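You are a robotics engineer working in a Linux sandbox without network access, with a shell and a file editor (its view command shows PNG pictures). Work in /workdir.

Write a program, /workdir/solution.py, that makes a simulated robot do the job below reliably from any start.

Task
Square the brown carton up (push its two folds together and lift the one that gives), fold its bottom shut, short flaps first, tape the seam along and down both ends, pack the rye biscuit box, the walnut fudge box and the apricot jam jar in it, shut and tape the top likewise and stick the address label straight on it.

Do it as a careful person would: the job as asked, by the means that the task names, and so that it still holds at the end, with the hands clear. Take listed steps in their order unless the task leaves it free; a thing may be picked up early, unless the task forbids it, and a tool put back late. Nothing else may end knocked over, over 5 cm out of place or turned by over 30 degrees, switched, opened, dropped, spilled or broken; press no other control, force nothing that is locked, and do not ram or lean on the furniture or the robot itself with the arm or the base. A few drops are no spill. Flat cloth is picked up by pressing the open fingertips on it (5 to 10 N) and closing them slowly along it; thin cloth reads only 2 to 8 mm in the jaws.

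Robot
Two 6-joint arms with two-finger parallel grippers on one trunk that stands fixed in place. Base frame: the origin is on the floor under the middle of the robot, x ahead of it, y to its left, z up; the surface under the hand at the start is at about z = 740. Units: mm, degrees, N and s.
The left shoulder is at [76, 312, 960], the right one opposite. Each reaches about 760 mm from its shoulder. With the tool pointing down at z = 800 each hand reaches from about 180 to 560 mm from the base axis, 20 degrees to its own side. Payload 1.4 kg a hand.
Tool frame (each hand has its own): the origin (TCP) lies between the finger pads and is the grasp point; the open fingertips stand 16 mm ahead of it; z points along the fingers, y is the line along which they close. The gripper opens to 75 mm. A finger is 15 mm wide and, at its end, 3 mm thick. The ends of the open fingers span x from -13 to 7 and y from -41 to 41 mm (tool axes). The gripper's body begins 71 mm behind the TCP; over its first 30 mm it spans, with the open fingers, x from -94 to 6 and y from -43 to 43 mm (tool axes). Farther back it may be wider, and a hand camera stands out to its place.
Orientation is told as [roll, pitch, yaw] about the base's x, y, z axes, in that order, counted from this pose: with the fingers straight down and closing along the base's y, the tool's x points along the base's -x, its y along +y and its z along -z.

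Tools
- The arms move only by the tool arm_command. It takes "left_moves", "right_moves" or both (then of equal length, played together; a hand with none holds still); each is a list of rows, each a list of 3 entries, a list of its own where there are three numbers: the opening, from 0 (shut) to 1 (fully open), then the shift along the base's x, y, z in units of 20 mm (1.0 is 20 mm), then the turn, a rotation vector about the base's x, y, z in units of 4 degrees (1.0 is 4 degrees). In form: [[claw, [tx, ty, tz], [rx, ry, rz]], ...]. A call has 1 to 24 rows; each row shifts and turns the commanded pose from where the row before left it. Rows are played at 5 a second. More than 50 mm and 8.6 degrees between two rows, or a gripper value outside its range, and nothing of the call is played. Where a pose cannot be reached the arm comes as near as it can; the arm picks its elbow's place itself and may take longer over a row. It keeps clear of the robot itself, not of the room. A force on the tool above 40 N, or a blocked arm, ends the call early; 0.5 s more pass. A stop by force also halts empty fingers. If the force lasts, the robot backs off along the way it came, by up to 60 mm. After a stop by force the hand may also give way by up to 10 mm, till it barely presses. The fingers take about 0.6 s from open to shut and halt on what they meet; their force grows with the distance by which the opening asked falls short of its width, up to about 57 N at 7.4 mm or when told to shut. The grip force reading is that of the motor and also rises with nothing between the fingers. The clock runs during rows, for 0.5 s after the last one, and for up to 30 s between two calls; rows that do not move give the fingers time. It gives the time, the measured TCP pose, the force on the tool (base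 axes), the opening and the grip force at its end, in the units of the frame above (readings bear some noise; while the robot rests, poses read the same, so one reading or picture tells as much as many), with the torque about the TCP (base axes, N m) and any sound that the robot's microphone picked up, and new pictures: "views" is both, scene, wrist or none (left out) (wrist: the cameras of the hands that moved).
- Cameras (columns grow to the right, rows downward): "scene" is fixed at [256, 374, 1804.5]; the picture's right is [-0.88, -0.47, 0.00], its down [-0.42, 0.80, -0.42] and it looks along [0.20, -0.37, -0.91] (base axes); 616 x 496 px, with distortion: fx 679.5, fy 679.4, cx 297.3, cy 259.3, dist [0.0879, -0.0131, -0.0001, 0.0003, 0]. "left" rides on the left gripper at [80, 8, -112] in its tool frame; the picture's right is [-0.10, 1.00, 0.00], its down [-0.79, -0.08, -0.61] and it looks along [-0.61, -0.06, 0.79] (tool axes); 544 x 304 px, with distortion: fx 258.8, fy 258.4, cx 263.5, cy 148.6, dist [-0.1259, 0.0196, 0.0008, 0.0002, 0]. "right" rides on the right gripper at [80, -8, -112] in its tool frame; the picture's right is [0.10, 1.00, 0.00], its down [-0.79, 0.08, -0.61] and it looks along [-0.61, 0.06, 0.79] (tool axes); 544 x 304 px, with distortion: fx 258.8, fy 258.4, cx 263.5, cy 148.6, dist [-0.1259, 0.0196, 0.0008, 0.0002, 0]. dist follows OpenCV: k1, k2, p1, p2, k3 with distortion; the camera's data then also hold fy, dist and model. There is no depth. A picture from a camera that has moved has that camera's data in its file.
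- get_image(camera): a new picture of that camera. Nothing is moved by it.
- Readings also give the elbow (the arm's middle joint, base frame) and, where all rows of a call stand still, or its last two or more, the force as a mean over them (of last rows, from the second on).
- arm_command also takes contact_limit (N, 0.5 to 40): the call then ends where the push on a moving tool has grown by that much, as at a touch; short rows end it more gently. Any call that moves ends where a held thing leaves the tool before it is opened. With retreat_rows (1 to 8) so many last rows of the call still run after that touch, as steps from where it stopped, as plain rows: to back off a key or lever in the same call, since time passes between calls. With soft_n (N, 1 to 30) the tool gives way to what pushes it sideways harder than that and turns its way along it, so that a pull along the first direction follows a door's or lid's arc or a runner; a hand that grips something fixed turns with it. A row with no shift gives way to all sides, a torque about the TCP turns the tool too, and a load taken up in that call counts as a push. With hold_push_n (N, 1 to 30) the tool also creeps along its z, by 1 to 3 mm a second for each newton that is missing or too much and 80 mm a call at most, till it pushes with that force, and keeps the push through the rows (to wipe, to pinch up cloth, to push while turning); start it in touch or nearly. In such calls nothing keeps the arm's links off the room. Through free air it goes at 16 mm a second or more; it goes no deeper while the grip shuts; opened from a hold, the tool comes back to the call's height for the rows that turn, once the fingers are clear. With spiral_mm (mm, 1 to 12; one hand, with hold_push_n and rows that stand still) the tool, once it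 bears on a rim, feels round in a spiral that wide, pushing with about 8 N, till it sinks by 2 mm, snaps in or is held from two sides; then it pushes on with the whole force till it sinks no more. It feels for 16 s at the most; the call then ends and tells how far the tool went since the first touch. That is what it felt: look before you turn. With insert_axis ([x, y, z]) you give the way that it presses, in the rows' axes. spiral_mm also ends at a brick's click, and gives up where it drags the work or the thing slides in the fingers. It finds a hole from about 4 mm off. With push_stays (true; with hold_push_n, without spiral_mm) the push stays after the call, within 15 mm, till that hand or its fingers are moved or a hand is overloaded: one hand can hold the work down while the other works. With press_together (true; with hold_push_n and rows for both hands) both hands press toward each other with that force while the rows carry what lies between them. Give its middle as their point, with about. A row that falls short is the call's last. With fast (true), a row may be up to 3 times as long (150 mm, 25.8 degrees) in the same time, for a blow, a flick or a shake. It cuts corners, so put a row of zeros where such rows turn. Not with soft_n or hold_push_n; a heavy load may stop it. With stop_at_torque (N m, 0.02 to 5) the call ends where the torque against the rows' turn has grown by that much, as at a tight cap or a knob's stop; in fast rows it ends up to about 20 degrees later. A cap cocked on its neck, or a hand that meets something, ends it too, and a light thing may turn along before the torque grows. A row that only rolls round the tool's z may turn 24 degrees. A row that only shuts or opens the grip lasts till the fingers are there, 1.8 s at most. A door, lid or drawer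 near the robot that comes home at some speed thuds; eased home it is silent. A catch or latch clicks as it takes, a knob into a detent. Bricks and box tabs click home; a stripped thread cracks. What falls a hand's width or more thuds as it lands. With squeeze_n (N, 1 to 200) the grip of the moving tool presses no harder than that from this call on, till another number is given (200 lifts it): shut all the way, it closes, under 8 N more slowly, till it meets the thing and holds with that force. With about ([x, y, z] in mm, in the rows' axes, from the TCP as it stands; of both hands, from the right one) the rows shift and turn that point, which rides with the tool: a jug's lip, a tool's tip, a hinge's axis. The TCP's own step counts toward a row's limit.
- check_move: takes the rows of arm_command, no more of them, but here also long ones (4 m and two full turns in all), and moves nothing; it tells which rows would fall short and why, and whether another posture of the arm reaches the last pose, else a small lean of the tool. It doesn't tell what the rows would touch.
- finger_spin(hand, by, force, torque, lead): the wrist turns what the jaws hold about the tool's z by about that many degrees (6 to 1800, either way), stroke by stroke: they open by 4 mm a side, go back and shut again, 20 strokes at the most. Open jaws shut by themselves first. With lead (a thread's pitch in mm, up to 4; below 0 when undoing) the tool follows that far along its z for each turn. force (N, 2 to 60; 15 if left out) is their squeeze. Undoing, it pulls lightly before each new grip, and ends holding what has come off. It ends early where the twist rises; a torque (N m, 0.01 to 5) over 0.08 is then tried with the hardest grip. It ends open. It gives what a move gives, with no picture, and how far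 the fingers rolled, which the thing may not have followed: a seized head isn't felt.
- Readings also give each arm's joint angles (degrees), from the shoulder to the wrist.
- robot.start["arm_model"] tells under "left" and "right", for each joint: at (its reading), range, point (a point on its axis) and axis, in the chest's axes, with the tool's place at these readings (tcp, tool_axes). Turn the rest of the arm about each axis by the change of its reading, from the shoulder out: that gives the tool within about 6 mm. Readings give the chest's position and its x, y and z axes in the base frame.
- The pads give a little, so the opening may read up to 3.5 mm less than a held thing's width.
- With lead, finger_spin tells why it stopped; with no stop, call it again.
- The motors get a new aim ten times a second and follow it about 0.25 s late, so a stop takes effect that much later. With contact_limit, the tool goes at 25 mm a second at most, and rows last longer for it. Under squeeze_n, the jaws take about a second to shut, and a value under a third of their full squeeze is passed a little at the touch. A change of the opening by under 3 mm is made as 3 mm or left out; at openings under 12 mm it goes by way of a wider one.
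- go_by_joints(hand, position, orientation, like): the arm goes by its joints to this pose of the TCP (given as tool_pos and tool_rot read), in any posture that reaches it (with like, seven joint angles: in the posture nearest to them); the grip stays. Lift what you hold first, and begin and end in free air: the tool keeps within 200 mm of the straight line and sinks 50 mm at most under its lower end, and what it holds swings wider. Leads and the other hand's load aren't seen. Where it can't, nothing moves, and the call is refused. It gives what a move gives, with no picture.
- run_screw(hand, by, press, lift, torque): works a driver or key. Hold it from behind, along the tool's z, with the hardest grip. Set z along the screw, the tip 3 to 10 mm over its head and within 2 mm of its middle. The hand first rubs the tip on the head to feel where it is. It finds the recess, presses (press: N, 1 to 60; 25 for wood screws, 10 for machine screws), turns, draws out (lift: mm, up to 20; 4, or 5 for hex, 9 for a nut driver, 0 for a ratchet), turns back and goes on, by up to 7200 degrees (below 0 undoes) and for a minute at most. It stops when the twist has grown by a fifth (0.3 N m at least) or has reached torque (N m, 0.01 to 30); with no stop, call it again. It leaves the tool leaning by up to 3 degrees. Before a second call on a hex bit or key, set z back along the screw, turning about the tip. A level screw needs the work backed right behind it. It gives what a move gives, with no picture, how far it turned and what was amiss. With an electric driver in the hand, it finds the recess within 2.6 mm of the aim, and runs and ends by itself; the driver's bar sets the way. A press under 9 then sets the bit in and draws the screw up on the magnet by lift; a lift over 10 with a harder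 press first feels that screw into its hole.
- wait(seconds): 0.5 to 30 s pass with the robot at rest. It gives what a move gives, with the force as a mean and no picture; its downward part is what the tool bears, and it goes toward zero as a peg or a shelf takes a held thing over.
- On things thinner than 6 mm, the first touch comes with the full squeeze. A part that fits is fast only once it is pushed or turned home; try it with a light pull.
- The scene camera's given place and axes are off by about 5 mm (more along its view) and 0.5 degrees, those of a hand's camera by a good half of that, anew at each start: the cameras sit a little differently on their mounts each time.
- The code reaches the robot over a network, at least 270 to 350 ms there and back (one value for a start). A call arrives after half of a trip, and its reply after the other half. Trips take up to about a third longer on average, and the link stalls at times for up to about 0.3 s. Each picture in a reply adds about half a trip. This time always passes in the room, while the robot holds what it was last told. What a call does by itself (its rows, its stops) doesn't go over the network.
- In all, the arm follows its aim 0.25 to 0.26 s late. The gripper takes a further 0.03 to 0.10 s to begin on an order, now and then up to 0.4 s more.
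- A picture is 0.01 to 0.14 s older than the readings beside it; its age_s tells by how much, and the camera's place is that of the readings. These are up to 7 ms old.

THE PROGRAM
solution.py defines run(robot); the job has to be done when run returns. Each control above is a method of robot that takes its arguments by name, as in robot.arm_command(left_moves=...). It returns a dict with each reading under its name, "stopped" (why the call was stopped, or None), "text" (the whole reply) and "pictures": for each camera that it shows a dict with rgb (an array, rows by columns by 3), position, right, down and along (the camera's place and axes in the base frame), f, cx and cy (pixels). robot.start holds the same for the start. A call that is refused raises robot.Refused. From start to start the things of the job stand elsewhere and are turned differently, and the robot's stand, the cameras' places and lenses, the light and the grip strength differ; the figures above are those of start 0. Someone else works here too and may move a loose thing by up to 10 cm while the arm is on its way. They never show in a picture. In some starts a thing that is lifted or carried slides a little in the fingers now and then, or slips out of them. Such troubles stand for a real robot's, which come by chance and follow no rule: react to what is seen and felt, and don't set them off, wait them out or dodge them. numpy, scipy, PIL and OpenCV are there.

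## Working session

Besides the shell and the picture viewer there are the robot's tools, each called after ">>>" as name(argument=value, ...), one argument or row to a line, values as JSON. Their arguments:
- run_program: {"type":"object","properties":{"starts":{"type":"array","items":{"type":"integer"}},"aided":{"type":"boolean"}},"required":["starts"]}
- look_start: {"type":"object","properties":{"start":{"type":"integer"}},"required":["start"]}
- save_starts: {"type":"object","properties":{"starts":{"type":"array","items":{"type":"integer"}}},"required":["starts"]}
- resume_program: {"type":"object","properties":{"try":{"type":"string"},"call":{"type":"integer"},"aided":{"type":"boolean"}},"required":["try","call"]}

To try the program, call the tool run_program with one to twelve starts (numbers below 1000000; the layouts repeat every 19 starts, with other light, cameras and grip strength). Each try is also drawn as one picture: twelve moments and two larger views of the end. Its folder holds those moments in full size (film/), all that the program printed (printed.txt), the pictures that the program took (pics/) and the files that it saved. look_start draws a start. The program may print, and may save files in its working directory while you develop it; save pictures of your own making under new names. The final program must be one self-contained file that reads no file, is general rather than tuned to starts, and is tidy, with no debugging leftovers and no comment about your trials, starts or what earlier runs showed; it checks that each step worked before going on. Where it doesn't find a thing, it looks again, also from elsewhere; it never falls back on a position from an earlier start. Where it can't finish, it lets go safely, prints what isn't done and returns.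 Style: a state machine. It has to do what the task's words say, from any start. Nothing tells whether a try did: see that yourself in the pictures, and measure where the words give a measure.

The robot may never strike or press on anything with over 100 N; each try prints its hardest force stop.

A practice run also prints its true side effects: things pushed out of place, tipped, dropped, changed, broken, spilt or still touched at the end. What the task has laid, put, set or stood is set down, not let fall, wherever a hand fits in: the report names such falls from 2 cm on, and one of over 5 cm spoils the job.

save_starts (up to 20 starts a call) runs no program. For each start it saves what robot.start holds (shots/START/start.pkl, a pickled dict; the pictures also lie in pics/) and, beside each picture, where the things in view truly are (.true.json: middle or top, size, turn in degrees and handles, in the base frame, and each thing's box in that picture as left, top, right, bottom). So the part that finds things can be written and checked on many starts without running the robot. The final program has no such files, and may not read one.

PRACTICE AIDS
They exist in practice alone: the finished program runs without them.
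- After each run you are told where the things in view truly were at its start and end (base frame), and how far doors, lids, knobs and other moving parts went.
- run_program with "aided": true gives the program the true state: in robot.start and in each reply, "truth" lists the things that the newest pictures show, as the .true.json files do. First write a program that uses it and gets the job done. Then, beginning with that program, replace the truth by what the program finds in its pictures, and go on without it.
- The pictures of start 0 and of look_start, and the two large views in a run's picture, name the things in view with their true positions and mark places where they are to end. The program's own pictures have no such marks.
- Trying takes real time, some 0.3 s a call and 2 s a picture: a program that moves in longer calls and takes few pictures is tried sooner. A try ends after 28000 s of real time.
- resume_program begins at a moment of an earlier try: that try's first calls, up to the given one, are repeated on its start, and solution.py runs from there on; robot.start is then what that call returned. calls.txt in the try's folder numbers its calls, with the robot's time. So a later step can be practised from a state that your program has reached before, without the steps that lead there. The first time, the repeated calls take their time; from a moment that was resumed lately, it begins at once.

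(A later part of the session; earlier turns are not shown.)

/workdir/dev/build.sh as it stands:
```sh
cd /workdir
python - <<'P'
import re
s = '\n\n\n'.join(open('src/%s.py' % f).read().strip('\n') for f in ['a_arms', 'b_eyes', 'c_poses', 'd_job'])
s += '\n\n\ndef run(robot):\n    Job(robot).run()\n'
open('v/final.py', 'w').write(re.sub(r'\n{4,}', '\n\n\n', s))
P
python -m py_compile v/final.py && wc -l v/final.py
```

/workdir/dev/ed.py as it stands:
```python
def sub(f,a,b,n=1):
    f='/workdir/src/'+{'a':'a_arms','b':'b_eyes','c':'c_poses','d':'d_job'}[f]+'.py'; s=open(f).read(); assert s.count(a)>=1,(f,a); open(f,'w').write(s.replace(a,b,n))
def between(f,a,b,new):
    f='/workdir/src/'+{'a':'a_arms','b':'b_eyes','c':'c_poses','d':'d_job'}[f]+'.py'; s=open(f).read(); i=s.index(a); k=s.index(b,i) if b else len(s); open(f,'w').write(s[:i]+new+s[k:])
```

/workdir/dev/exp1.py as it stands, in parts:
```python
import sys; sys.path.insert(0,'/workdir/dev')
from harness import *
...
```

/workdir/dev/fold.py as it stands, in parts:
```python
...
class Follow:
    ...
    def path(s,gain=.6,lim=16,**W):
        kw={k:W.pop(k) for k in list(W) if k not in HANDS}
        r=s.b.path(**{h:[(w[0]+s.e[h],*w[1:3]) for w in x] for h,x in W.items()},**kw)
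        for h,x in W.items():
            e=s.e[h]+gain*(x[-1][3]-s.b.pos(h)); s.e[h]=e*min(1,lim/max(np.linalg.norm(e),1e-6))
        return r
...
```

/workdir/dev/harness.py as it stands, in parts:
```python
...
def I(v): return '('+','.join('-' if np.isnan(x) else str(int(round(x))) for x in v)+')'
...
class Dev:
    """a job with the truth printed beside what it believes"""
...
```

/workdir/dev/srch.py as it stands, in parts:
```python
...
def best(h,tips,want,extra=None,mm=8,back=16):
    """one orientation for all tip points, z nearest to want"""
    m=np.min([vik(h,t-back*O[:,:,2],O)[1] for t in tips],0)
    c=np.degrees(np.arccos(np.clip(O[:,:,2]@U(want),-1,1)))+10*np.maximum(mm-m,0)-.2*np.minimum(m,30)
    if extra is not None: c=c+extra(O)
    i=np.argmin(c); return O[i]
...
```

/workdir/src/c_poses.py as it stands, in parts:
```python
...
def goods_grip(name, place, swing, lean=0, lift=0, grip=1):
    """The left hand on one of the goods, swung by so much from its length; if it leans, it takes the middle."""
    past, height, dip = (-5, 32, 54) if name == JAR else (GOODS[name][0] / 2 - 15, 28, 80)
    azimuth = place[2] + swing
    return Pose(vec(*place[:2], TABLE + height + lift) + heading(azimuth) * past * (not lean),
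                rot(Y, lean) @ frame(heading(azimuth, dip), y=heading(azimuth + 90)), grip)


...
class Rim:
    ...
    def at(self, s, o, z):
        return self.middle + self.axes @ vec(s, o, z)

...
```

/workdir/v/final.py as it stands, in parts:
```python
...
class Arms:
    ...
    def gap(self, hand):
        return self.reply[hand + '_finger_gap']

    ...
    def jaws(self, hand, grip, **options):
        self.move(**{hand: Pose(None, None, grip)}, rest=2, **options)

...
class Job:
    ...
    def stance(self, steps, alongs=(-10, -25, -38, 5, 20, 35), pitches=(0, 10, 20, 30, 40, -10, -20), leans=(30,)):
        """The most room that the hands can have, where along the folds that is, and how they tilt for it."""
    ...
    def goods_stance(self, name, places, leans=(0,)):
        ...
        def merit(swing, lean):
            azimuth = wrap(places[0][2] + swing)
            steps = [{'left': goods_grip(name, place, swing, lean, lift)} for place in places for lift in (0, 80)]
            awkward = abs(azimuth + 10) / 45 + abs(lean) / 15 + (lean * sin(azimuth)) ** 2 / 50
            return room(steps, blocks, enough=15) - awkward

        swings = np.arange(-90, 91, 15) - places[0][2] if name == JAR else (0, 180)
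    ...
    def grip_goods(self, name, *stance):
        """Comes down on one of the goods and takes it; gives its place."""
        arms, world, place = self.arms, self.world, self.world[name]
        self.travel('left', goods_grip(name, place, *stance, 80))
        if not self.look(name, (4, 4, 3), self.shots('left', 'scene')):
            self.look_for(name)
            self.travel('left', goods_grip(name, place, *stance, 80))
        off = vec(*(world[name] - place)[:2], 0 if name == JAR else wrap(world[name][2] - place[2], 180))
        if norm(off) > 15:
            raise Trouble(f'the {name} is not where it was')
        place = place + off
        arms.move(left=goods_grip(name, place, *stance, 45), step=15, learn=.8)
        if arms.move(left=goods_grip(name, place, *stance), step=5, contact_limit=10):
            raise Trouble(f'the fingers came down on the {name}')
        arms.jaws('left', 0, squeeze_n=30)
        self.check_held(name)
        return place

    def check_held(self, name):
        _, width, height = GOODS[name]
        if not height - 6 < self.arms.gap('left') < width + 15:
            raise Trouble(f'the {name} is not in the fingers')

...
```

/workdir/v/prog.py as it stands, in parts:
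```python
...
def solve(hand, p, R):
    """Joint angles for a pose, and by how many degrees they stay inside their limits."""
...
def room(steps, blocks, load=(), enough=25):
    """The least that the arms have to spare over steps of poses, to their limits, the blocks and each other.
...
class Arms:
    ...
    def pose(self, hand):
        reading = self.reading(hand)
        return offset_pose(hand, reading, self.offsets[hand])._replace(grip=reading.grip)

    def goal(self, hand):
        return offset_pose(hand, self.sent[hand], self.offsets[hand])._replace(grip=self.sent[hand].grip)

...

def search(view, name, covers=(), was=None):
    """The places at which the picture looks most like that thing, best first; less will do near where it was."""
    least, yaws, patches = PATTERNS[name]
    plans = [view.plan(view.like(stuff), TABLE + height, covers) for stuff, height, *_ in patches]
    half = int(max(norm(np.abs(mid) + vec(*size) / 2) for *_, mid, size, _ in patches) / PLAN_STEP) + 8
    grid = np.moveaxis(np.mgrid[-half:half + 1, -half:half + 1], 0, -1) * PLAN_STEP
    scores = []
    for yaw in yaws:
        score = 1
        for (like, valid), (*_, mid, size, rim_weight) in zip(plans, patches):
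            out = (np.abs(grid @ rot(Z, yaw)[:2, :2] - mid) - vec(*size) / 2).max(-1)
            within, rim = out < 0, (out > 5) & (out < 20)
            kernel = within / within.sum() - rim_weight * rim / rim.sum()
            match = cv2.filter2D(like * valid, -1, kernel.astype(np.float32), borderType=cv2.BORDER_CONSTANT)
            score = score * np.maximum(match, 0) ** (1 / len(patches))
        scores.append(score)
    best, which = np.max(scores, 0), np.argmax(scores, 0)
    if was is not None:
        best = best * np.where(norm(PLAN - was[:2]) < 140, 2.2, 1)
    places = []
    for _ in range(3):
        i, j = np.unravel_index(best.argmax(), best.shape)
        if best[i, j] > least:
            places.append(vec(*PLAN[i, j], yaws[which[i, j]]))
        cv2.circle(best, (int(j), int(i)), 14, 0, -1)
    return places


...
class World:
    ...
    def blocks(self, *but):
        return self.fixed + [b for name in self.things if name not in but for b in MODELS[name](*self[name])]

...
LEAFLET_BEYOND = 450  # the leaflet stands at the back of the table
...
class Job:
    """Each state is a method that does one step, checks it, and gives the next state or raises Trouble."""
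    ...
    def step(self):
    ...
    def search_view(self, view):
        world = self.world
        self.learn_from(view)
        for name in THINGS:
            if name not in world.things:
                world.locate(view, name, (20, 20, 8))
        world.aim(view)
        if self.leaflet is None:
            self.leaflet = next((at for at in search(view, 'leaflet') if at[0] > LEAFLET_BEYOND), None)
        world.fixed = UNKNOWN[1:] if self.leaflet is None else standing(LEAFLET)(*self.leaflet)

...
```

View /tmp/ends.png

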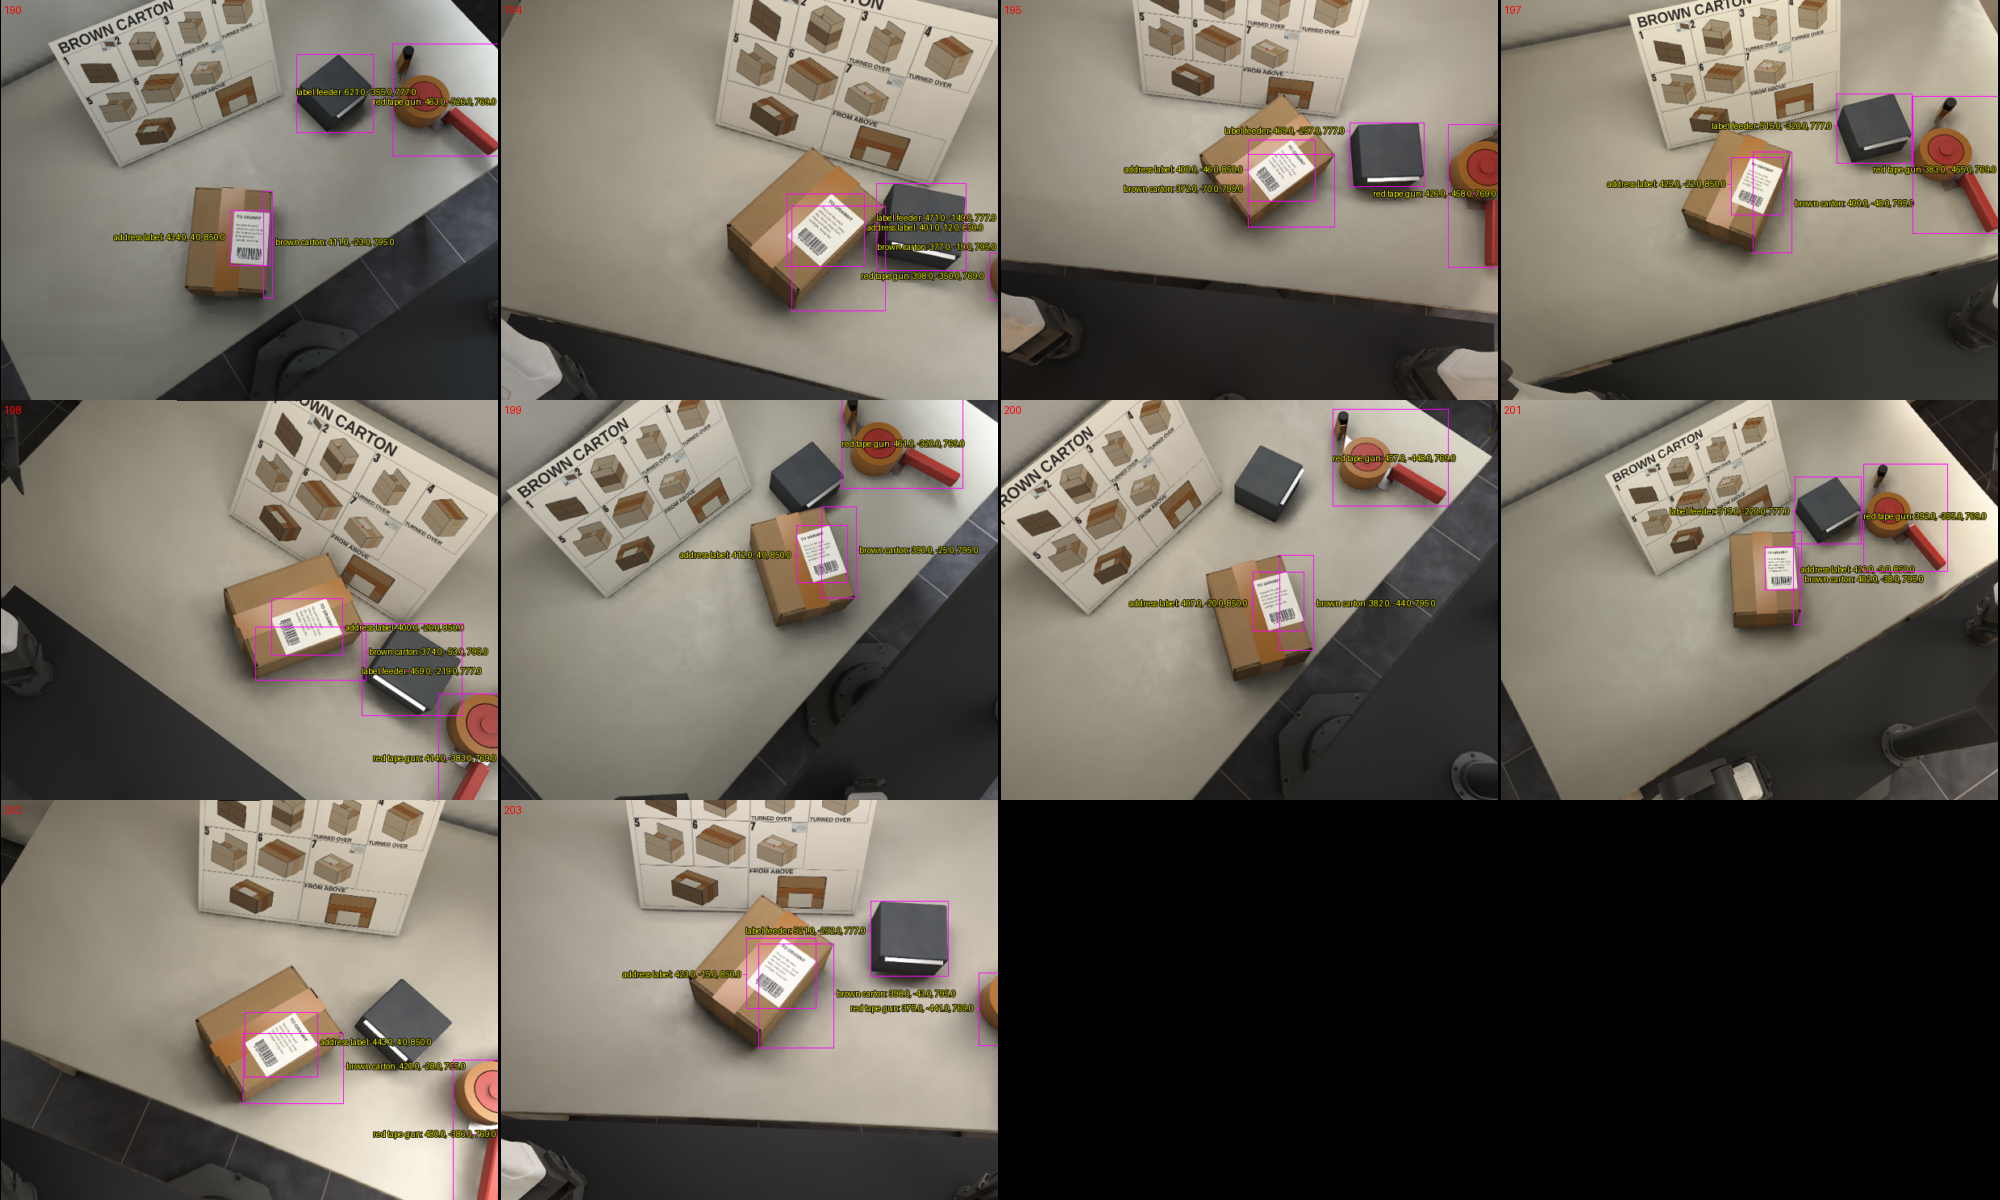

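View /workdir/runs/158_start196/film.png

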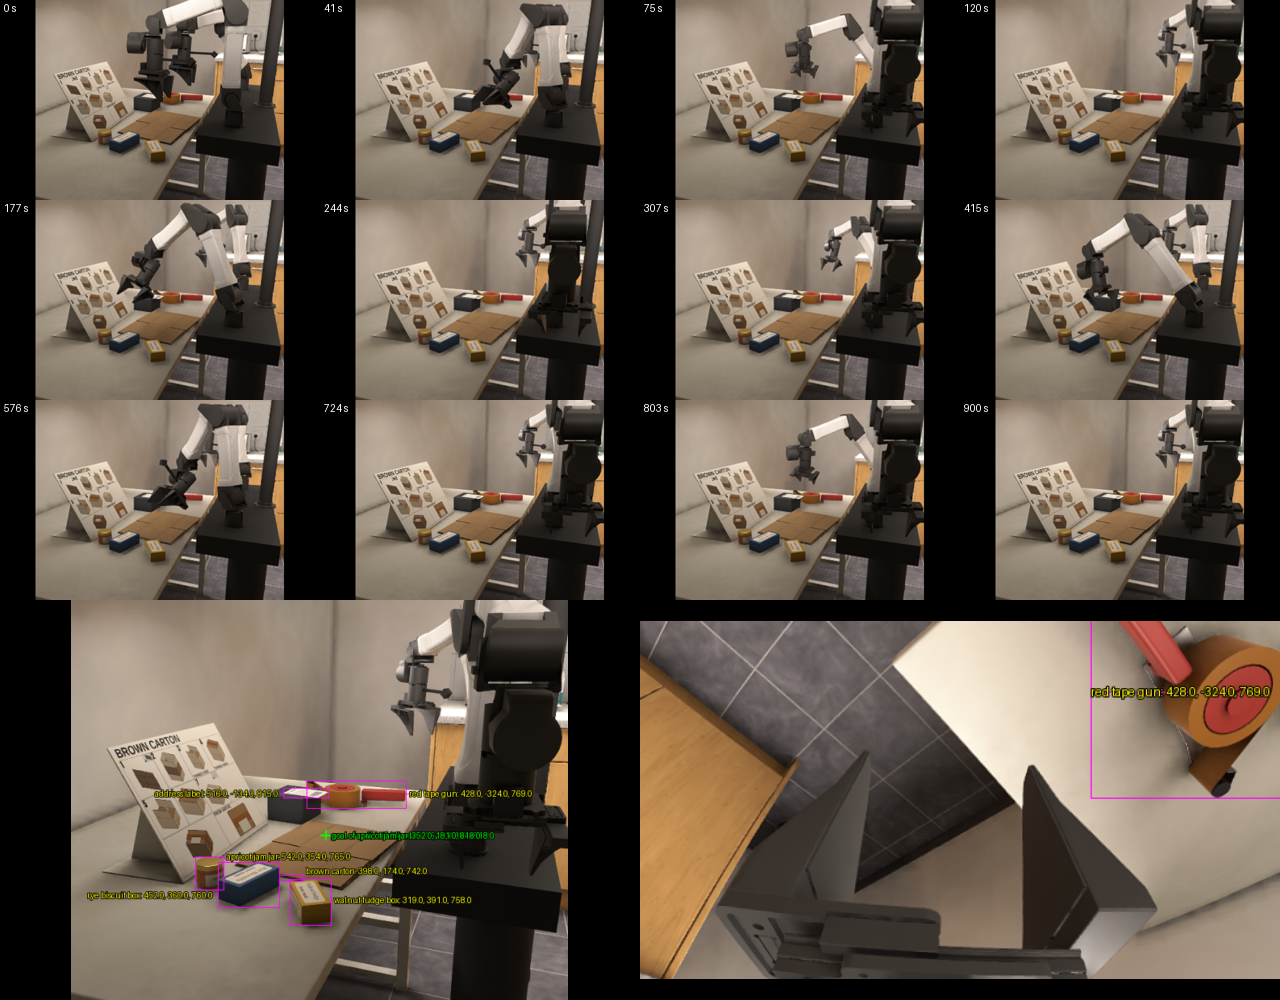

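View /workdir/runs/158_start185/film.png

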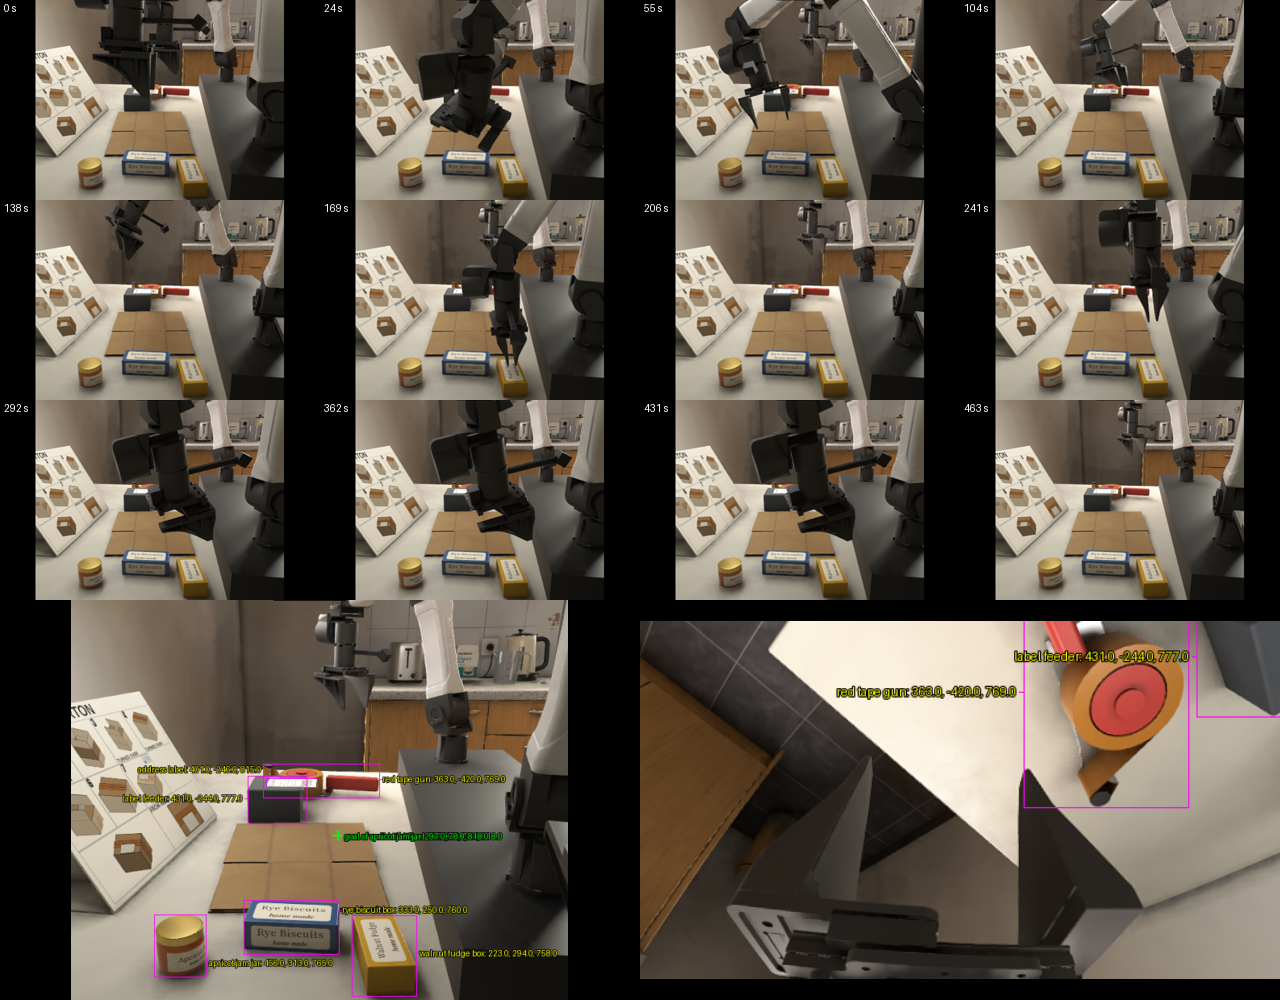

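```bash
cd /workdir/dev; cp -r ../src /tmp/src_158; cat > /tmp/e.py <<'E'
import sys; sys.path.insert(0,'/workdir/dev')
from ed import *
sub('b',"def search(view, name, covers=(), was=None):","def search(view, name, covers=(), was=None, lenience=0):")
sub('b',"if best[i, j] > least:","if best[i, j] > least - lenience:")
sub('d',"""            self.leaflet = next((at for at in search(view, 'leaflet') if at[0] > LEAFLET_BEYOND), None)
""","""            places = search(view, 'leaflet', lenience=.06 * self.tries['failed', 'survey', self.end])
            self.leaflet = next((at for at in places if at[0] > LEAFLET_BEYOND), None)
""")
E
python3 /tmp/e.py; cd ..; cat > solution.py <<'E'
import sys; sys.path.insert(0,'/workdir/dev')
from harness import *
def run(robot):
    d=Dev(robot); j=d.j; P=d.P
    j.step(); print('leaflet',j.leaflet,I(j.world['left']),{k[:6]:I(j.world[k]) for k in j.world.things})
    gg=P.Job.grip_goods
    def f(j,name,*st):
        print(name,I(j.world[name]),st,[(sw,le,round(P.room([{'left':P.goods_grip(name,j.world[name],sw,le,0)}],j.world.blocks(name))),round(P.solve('left',*P.goods_grip(name,j.world[name],sw,le,0)[:2])[0][2])) for sw in (0,180) for le in (-20,-8,0,12,30)])
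        try: return gg(j,name,*st)
        finally: print(j.arms.reply['text'][:700], I(j.arms.pose('left').p), I(j.arms.goal('left').p))
    P.Job.grip_goods=f
    j.step()
E
sed -n 56,63p src/c_poses.py
```

```text
def goods_grip(name, place, swing, lean=0, lift=0, grip=1):
    """The left hand on one of the goods, swung by so much from its length; if it leans, it takes the middle."""
    past, height, dip = (-5, 32, 54) if name == JAR else (GOODS[name][0] / 2 - 15, 28, 80)
    azimuth = place[2] + swing
    return Pose(vec(*place[:2], TABLE + height + lift) + heading(azimuth) * past * (not lean),
                rot(Y, lean) @ frame(heading(azimuth, dip), y=heading(azimuth + 90)), grip)
```

>>> run_program(
  starts=[185],
  aided=true,
)

```text
start 185: the program ran to its end; ended at 241 s after 96 calls; force stops 0; side effects: none; picture: runs/159_start185/film.png
truly, at the start (base frame, mm): brown carton middle [344.0, 83.0, 742.0], turned -83.0 degrees; rye biscuit box middle [333.0, 250.0, 760.0], turned -179.0 degrees; brown carton inside top [297.0, 78.0, 818.0], turned -83.0 degrees; walnut fudge box middle [223.0, 294.0, 758.0], turned -80.0 degrees; apricot jam jar middle [456.0, 313.0, 765.0], turned -113.0 degrees; address label middle [401.0, -246.0, 815.0], turned -87.0 degrees; brown carton back bottom flap middle [271.0, -76.0, 751.0], turned to 0.0 degrees (shut 90.0, open 0.0); brown carton back wall middle [362.0, -65.0, 751.0], turned to 178.0 degrees (shut 90.0, open 0.0); brown carton front bottom flap middle [253.0, 73.0, 742.0], turned to 0.0 degrees (shut 90.0, open 0.0); brown carton left bottom flap middle [254.0, 98.0, 748.0], turned to 0.0 degrees (shut 90.0, open 0.0); brown carton left wall middle [341.0, 108.0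, 748.0], turned to 2.0 degrees (shut 90.0, open 0.0); brown carton back top flap middle [453.0, -54.0, 751.0], turned to 0.0 degrees (shut 90.0, open 0.0); brown carton front top flap middle [435.0, 94.0, 742.0], turned to 0.0 degrees (shut 90.0, open 0.0); brown carton left top flap middle [428.0, 119.0, 748.0], turned to 0.0 degrees (shut 90.0, open 0.0); label feeder middle [431.0, -244.0, 777.0], turned -87.0 degrees; parcel leaflet middle [669.0, -6.0, 873.0], turned -94.0 degrees
truly, at the end (base frame, mm): brown carton middle [321.0, 155.0, 742.0], turned -71.0 degrees; rye biscuit box middle [392.0, 429.0, 760.0], turned -179.0 degrees; brown carton inside top [276.0, 140.0, 818.0], turned -71.0 degrees; walnut fudge box middle [248.0, 382.0, 758.0], turned -81.0 degrees; apricot jam jar middle [453.0, 342.0, 765.0], turned -113.0 degrees; brown carton back wall middle [369.0, 14.0, 751.0], turned to 178.0 degrees (shut 90.0, open 0.0); brown carton left wall middle [313.0, 179.0, 748.0], turned to 2.0 degrees (shut 90.0, open 0.0); brown carton back bottom flap middle [283.0, -16.0, 751.0], turned to 0.0 degrees (shut 90.0, open 0.0); brown carton left top flap middle [395.0, 208.0, 748.0], turned to 0.0 degrees (shut 90.0, open 0.0); brown carton left bottom flap middle [230.0, 151.0, 748.0], turned to 0.0 degrees (shut 90.0, open 0.0); brown carton front top flap middle [407.0, 185.0, 742.0], turned to 0.1 degrees (shut 90.0, open 0.0); brown carton back top flap middle [456.0, 43.0, 751.0], turned to 0.0 degrees (shut 90.0, open 0.0); brown carton front bottom flap middle [234.0, 126.0, 742.0], turned to 0.1 degrees (shut 90.0, open 0.0); label feeder middle [431.0, -244.0, 777.0], turned -87.0 degrees; parcel leaflet middle [669.0, -6.0, 873.0], turned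 -94.0 degrees; red tape gun middle [363.0, -420.0, 769.0], turned -7.0 degrees
truly, parts that move: brown carton back bottom flap turns from 90 (shut) to 0 (open) degrees: 0 at the start, 0 to 0 on the way, 0 at the end; brown carton back wall turns from 90 (shut) to 0 (open) degrees: 178 at the start, 178 to 178 on the way, 178 at the end; brown carton front bottom flap turns from 90 (shut) to 0 (open) degrees: 0 at the start, 0 to 0.1 on the way, 0.1 at the end; brown carton left bottom flap turns from 90 (shut) to 0 (open) degrees: 0 at the start, 0 to 0 on the way, 0 at the end; brown carton left wall turns from 90 (shut) to 0 (open) degrees: 2 at the start, 2 to 2 on the way, 2 at the end; brown carton back top flap turns from 90 (shut) to 0 (open) degrees: 0 at the start, 0 to 0 on the way, 0 at the end; brown carton front top flap turns from 90 (shut) to 0 (open) degrees: 0 at the start, 0 to 0.1 on the way, 0.1 at the end; brown carton left top flap turns from 90 (shut) to 0 (open) degrees: 0 at the start, 0 to 0 on the way, 0 at the end
.3, 0.05]
left_finger_gap: 58.7
left_grip_force: 31.3
left_joint angles: [-3.7, 19.9, 0.0, 140.1, 43.3, 98.5, 96.7]
left_elbow: [169.9, 306.9, 1208.1]
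right_tool_pos: [270.0, -520.8, 954.6]
right_tool_rot: [-0.1, -0.1, -45.2]
right_ft_force: [0.1, -0.9, 0.8]
right_mean force: [0.52, -0.41, 0.05]
right_wrist_torque: [-0.03, 0.02, -0.01]
right_finger_gap: 74.9
right_grip_force: 0.1
right_joint angles: [-46.2, 16.8, 0.0, 91.0, 72.1, 90.1, -1.1]
right_elbow: [127.0, -370.1, 1212.8]
left joints allow a turn about the (231,297,768) (229,297,767)
rye biscuit box (339,252,-179) (180, 6) [(0, -20, -96, 152), (0, -8, -99, 140), (0, 0, -97, 142), (0, 12, -105, 119), (0, 30, -110, 98), (180, -20, 20, 152), (180, -8, 20, 139), (180, 0, 10, 120), (180, 12, 19, 118), (180, 30, -5, 97)]
time_s: 186.0
left_tool_pos: [326.8, 251.2, 767.9]
left_tool_rot: [-1.8, -1.3, 1.4]
left_ft_force: [-0.5, 0.3, 0.1]
left_mean force: [-0.11, 0.27, 0.37]
left_wrist_torque: [-0.02, -0.03, 0.03]
left_finger_gap: 53.8
left_grip_force: 26.4
left_joint angles: [7.9, 26.7, 0.0, 124.9, 26.9, 88.5, 9.3]
left_elbow: [197.0, 281.1, 1196.2]
right_tool_pos: [270.0, -520.7, 954.8]
right_tool_rot: [-0.1, -0.1, -45.1]
right_ft_force: [0.3, -0.8, -0.1]
right_mean force: [0.42, -0.25, -0.28]
right_wrist_torque: [-0.04, 0.01, 0.01]
right_finger_gap: 74.9
right_grip_force: 0.0
right_joint angles: [-46.2, 16.8, 0.0, 91.0, 72.1, 90.1, -1.1]
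right_elbow: [127.0, -368.9, 1213.0]
left joints allow a turn about the  (339,252,767) (340,252,766)
apricot jam jar (463,315,-2) (np.float64(-42.566901786696135), 0) [(0, -20, 7, 146), (0, -8, 21, 136), (0, 0, 25, 130), (0, 12, 25, 114), (0, 30, 25, 90), (180, -20, -117, 88), (180, -8, -117, 68), (180, 0, -118, 47), (180, 12, -118, 14), (180, 30, -119, 14)]
time_s: 210.5
left_tool_pos: [449.5, 315.7, 771.1]
left_tool_rot: [-3.2, -36.3, -43.4]
left_ft_force: [0.6, -0.7, -0.6]
left_mean force: [-0.13, -0.13, 0.29]
left_wrist_torque: [0.01, -0.01, 0.03]
left_finger_gap: 53.5
left_grip_force: 26.4
left_joint angles: [-10.7, 31.6, 0.0, 119.1, 8.7, 59.2, -49.4]
left_elbow: [215.9, 329.1, 1185.0]
right_tool_pos: [270.0, -520.6, 954.9]
right_tool_rot: [-0.1, -0.1, -45.1]
right_ft_force: [-0.2, 0.2, 0.1]
right_mean force: [0.18, 0.14, -0.16]
right_wrist_torque: [-0.03, 0.0, -0.02]
right_finger_gap: 74.9
right_grip_force: 0.0
right_joint angles: [-46.2, 16.8, 0.0, 91.0, 72.1, 90.1, -1.1]
right_elbow: [127.0, -368.9, 1213.0]
left joints allow a turn about (461,318,772) (461,319,771)
```

```bash
cd /workdir; cp v/sol_158.py solution.py; tail -8 $(ls -td runs/*_start185 | head -1)/log.txt
```

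```text
84 make_room t217 |l (462,348,850) e(0,0,-1) F(0,0,-2) g75 
85 make_room t221 |l (345,104,797) e(0,-2,1) F(0,-1,0) g4 
86 make_room t226 |r (345,-68,799) e(0,-2,1) F(1,-1,2) g0 
90 make_room t231 |l (344,109,764) e(-2,-8,7) F(-1,0,11) g0 |r (346,-66,766) e(2,7,9) F(1,-3,18) g0 
91 make_room t235 |l (311,177,763) e(13,-27,7) F(3,-6,10) g0 |r (357,9,767) e(-17,-15,10) F(-3,-7,18) g0 
92 make_room t236 |l (310,177,763) e(13,-26,7) F(3,-6,10) g0 |r (358,9,767) e(-22,-13,9) F(-4,-6,16) g0 
93 make_room t239 |l (329,182,855) e(-1,0,-1) F(0,-1,-1) g0 |r (360,14,855) e(-1,1,-3) F(0,0,-2) g0 
 [96] look flat ca 0.74 true(321,155,-71) err(6,2,0) s152/251 l72/80 r84/91
```

```bash
cd /workdir/dev; cat > /tmp/e.py <<'E'
import sys; sys.path.insert(0,'/workdir/dev')
from ed import *
sub('d',"""            return room(steps, blocks, enough=15) - awkward
""","""            return room(steps, blocks, enough=15) - awkward - 5 * self.tries['missed', name, lean]
""")
sub('d',"""        arms.jaws('left', 0, squeeze_n=30)
        self.check_held(name)
        return place
""","""        arms.jaws('left', 0, squeeze_n=30)
        self.tries['missed', name, stance[1]] += arms.gap('left') < 8
        self.check_held(name)
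        return place
""")
E
python3 /tmp/e.py; cd ..; bash dev/build.sh; cp v/final.py solution.py; cp v/final.py v/sol_160.py; python3 -c "import solution" && echo ok; awk 'length>120' solution.py; diff v/sol_158.py solution.py; grep -n "grip_goods(" solution.py; grep -n "goods_stance(" solution.py
```

```text
2730 v/final.py
ok
819c819
< def search(view, name, covers=(), was=None):
---
> def search(view, name, covers=(), was=None, lenience=0):
841c841
<         if best[i, j] > least:
---
>         if best[i, j] > least - lenience:
1585c1585,1586
<             self.leaflet = next((at for at in search(view, 'leaflet') if at[0] > LEAFLET_BEYOND), None)
---
>             places = search(view, 'leaflet', lenience=.06 * self.tries['failed', 'survey', self.end])
>             self.leaflet = next((at for at in places if at[0] > LEAFLET_BEYOND), None)
2368c2369
<             return room(steps, blocks, enough=15) - awkward
---
>             return room(steps, blocks, enough=15) - awkward - 5 * self.tries['missed', name, lean]
2387a2389
>         self.tries['missed', name, stance[1]] += arms.gap('left') < 8
2374:    def grip_goods(self, name, *stance):
2413:        start = self.grip_goods(name, *stance)
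2445:        place = self.grip_goods(name, *stance)
2361:    def goods_stance(self, name, places, leans=(0,)):
2407:                least = min(least, self.goods_stance(name, [start + shift])[0] + 6)
2412:        _, *stance = self.goods_stance(name, [start, start + shift], (0, 6, 12, 20, 30, -8, -14, -20, -27))
2440:        spare, *stance = self.goods_stance(name, [self.look_for(name)])
```

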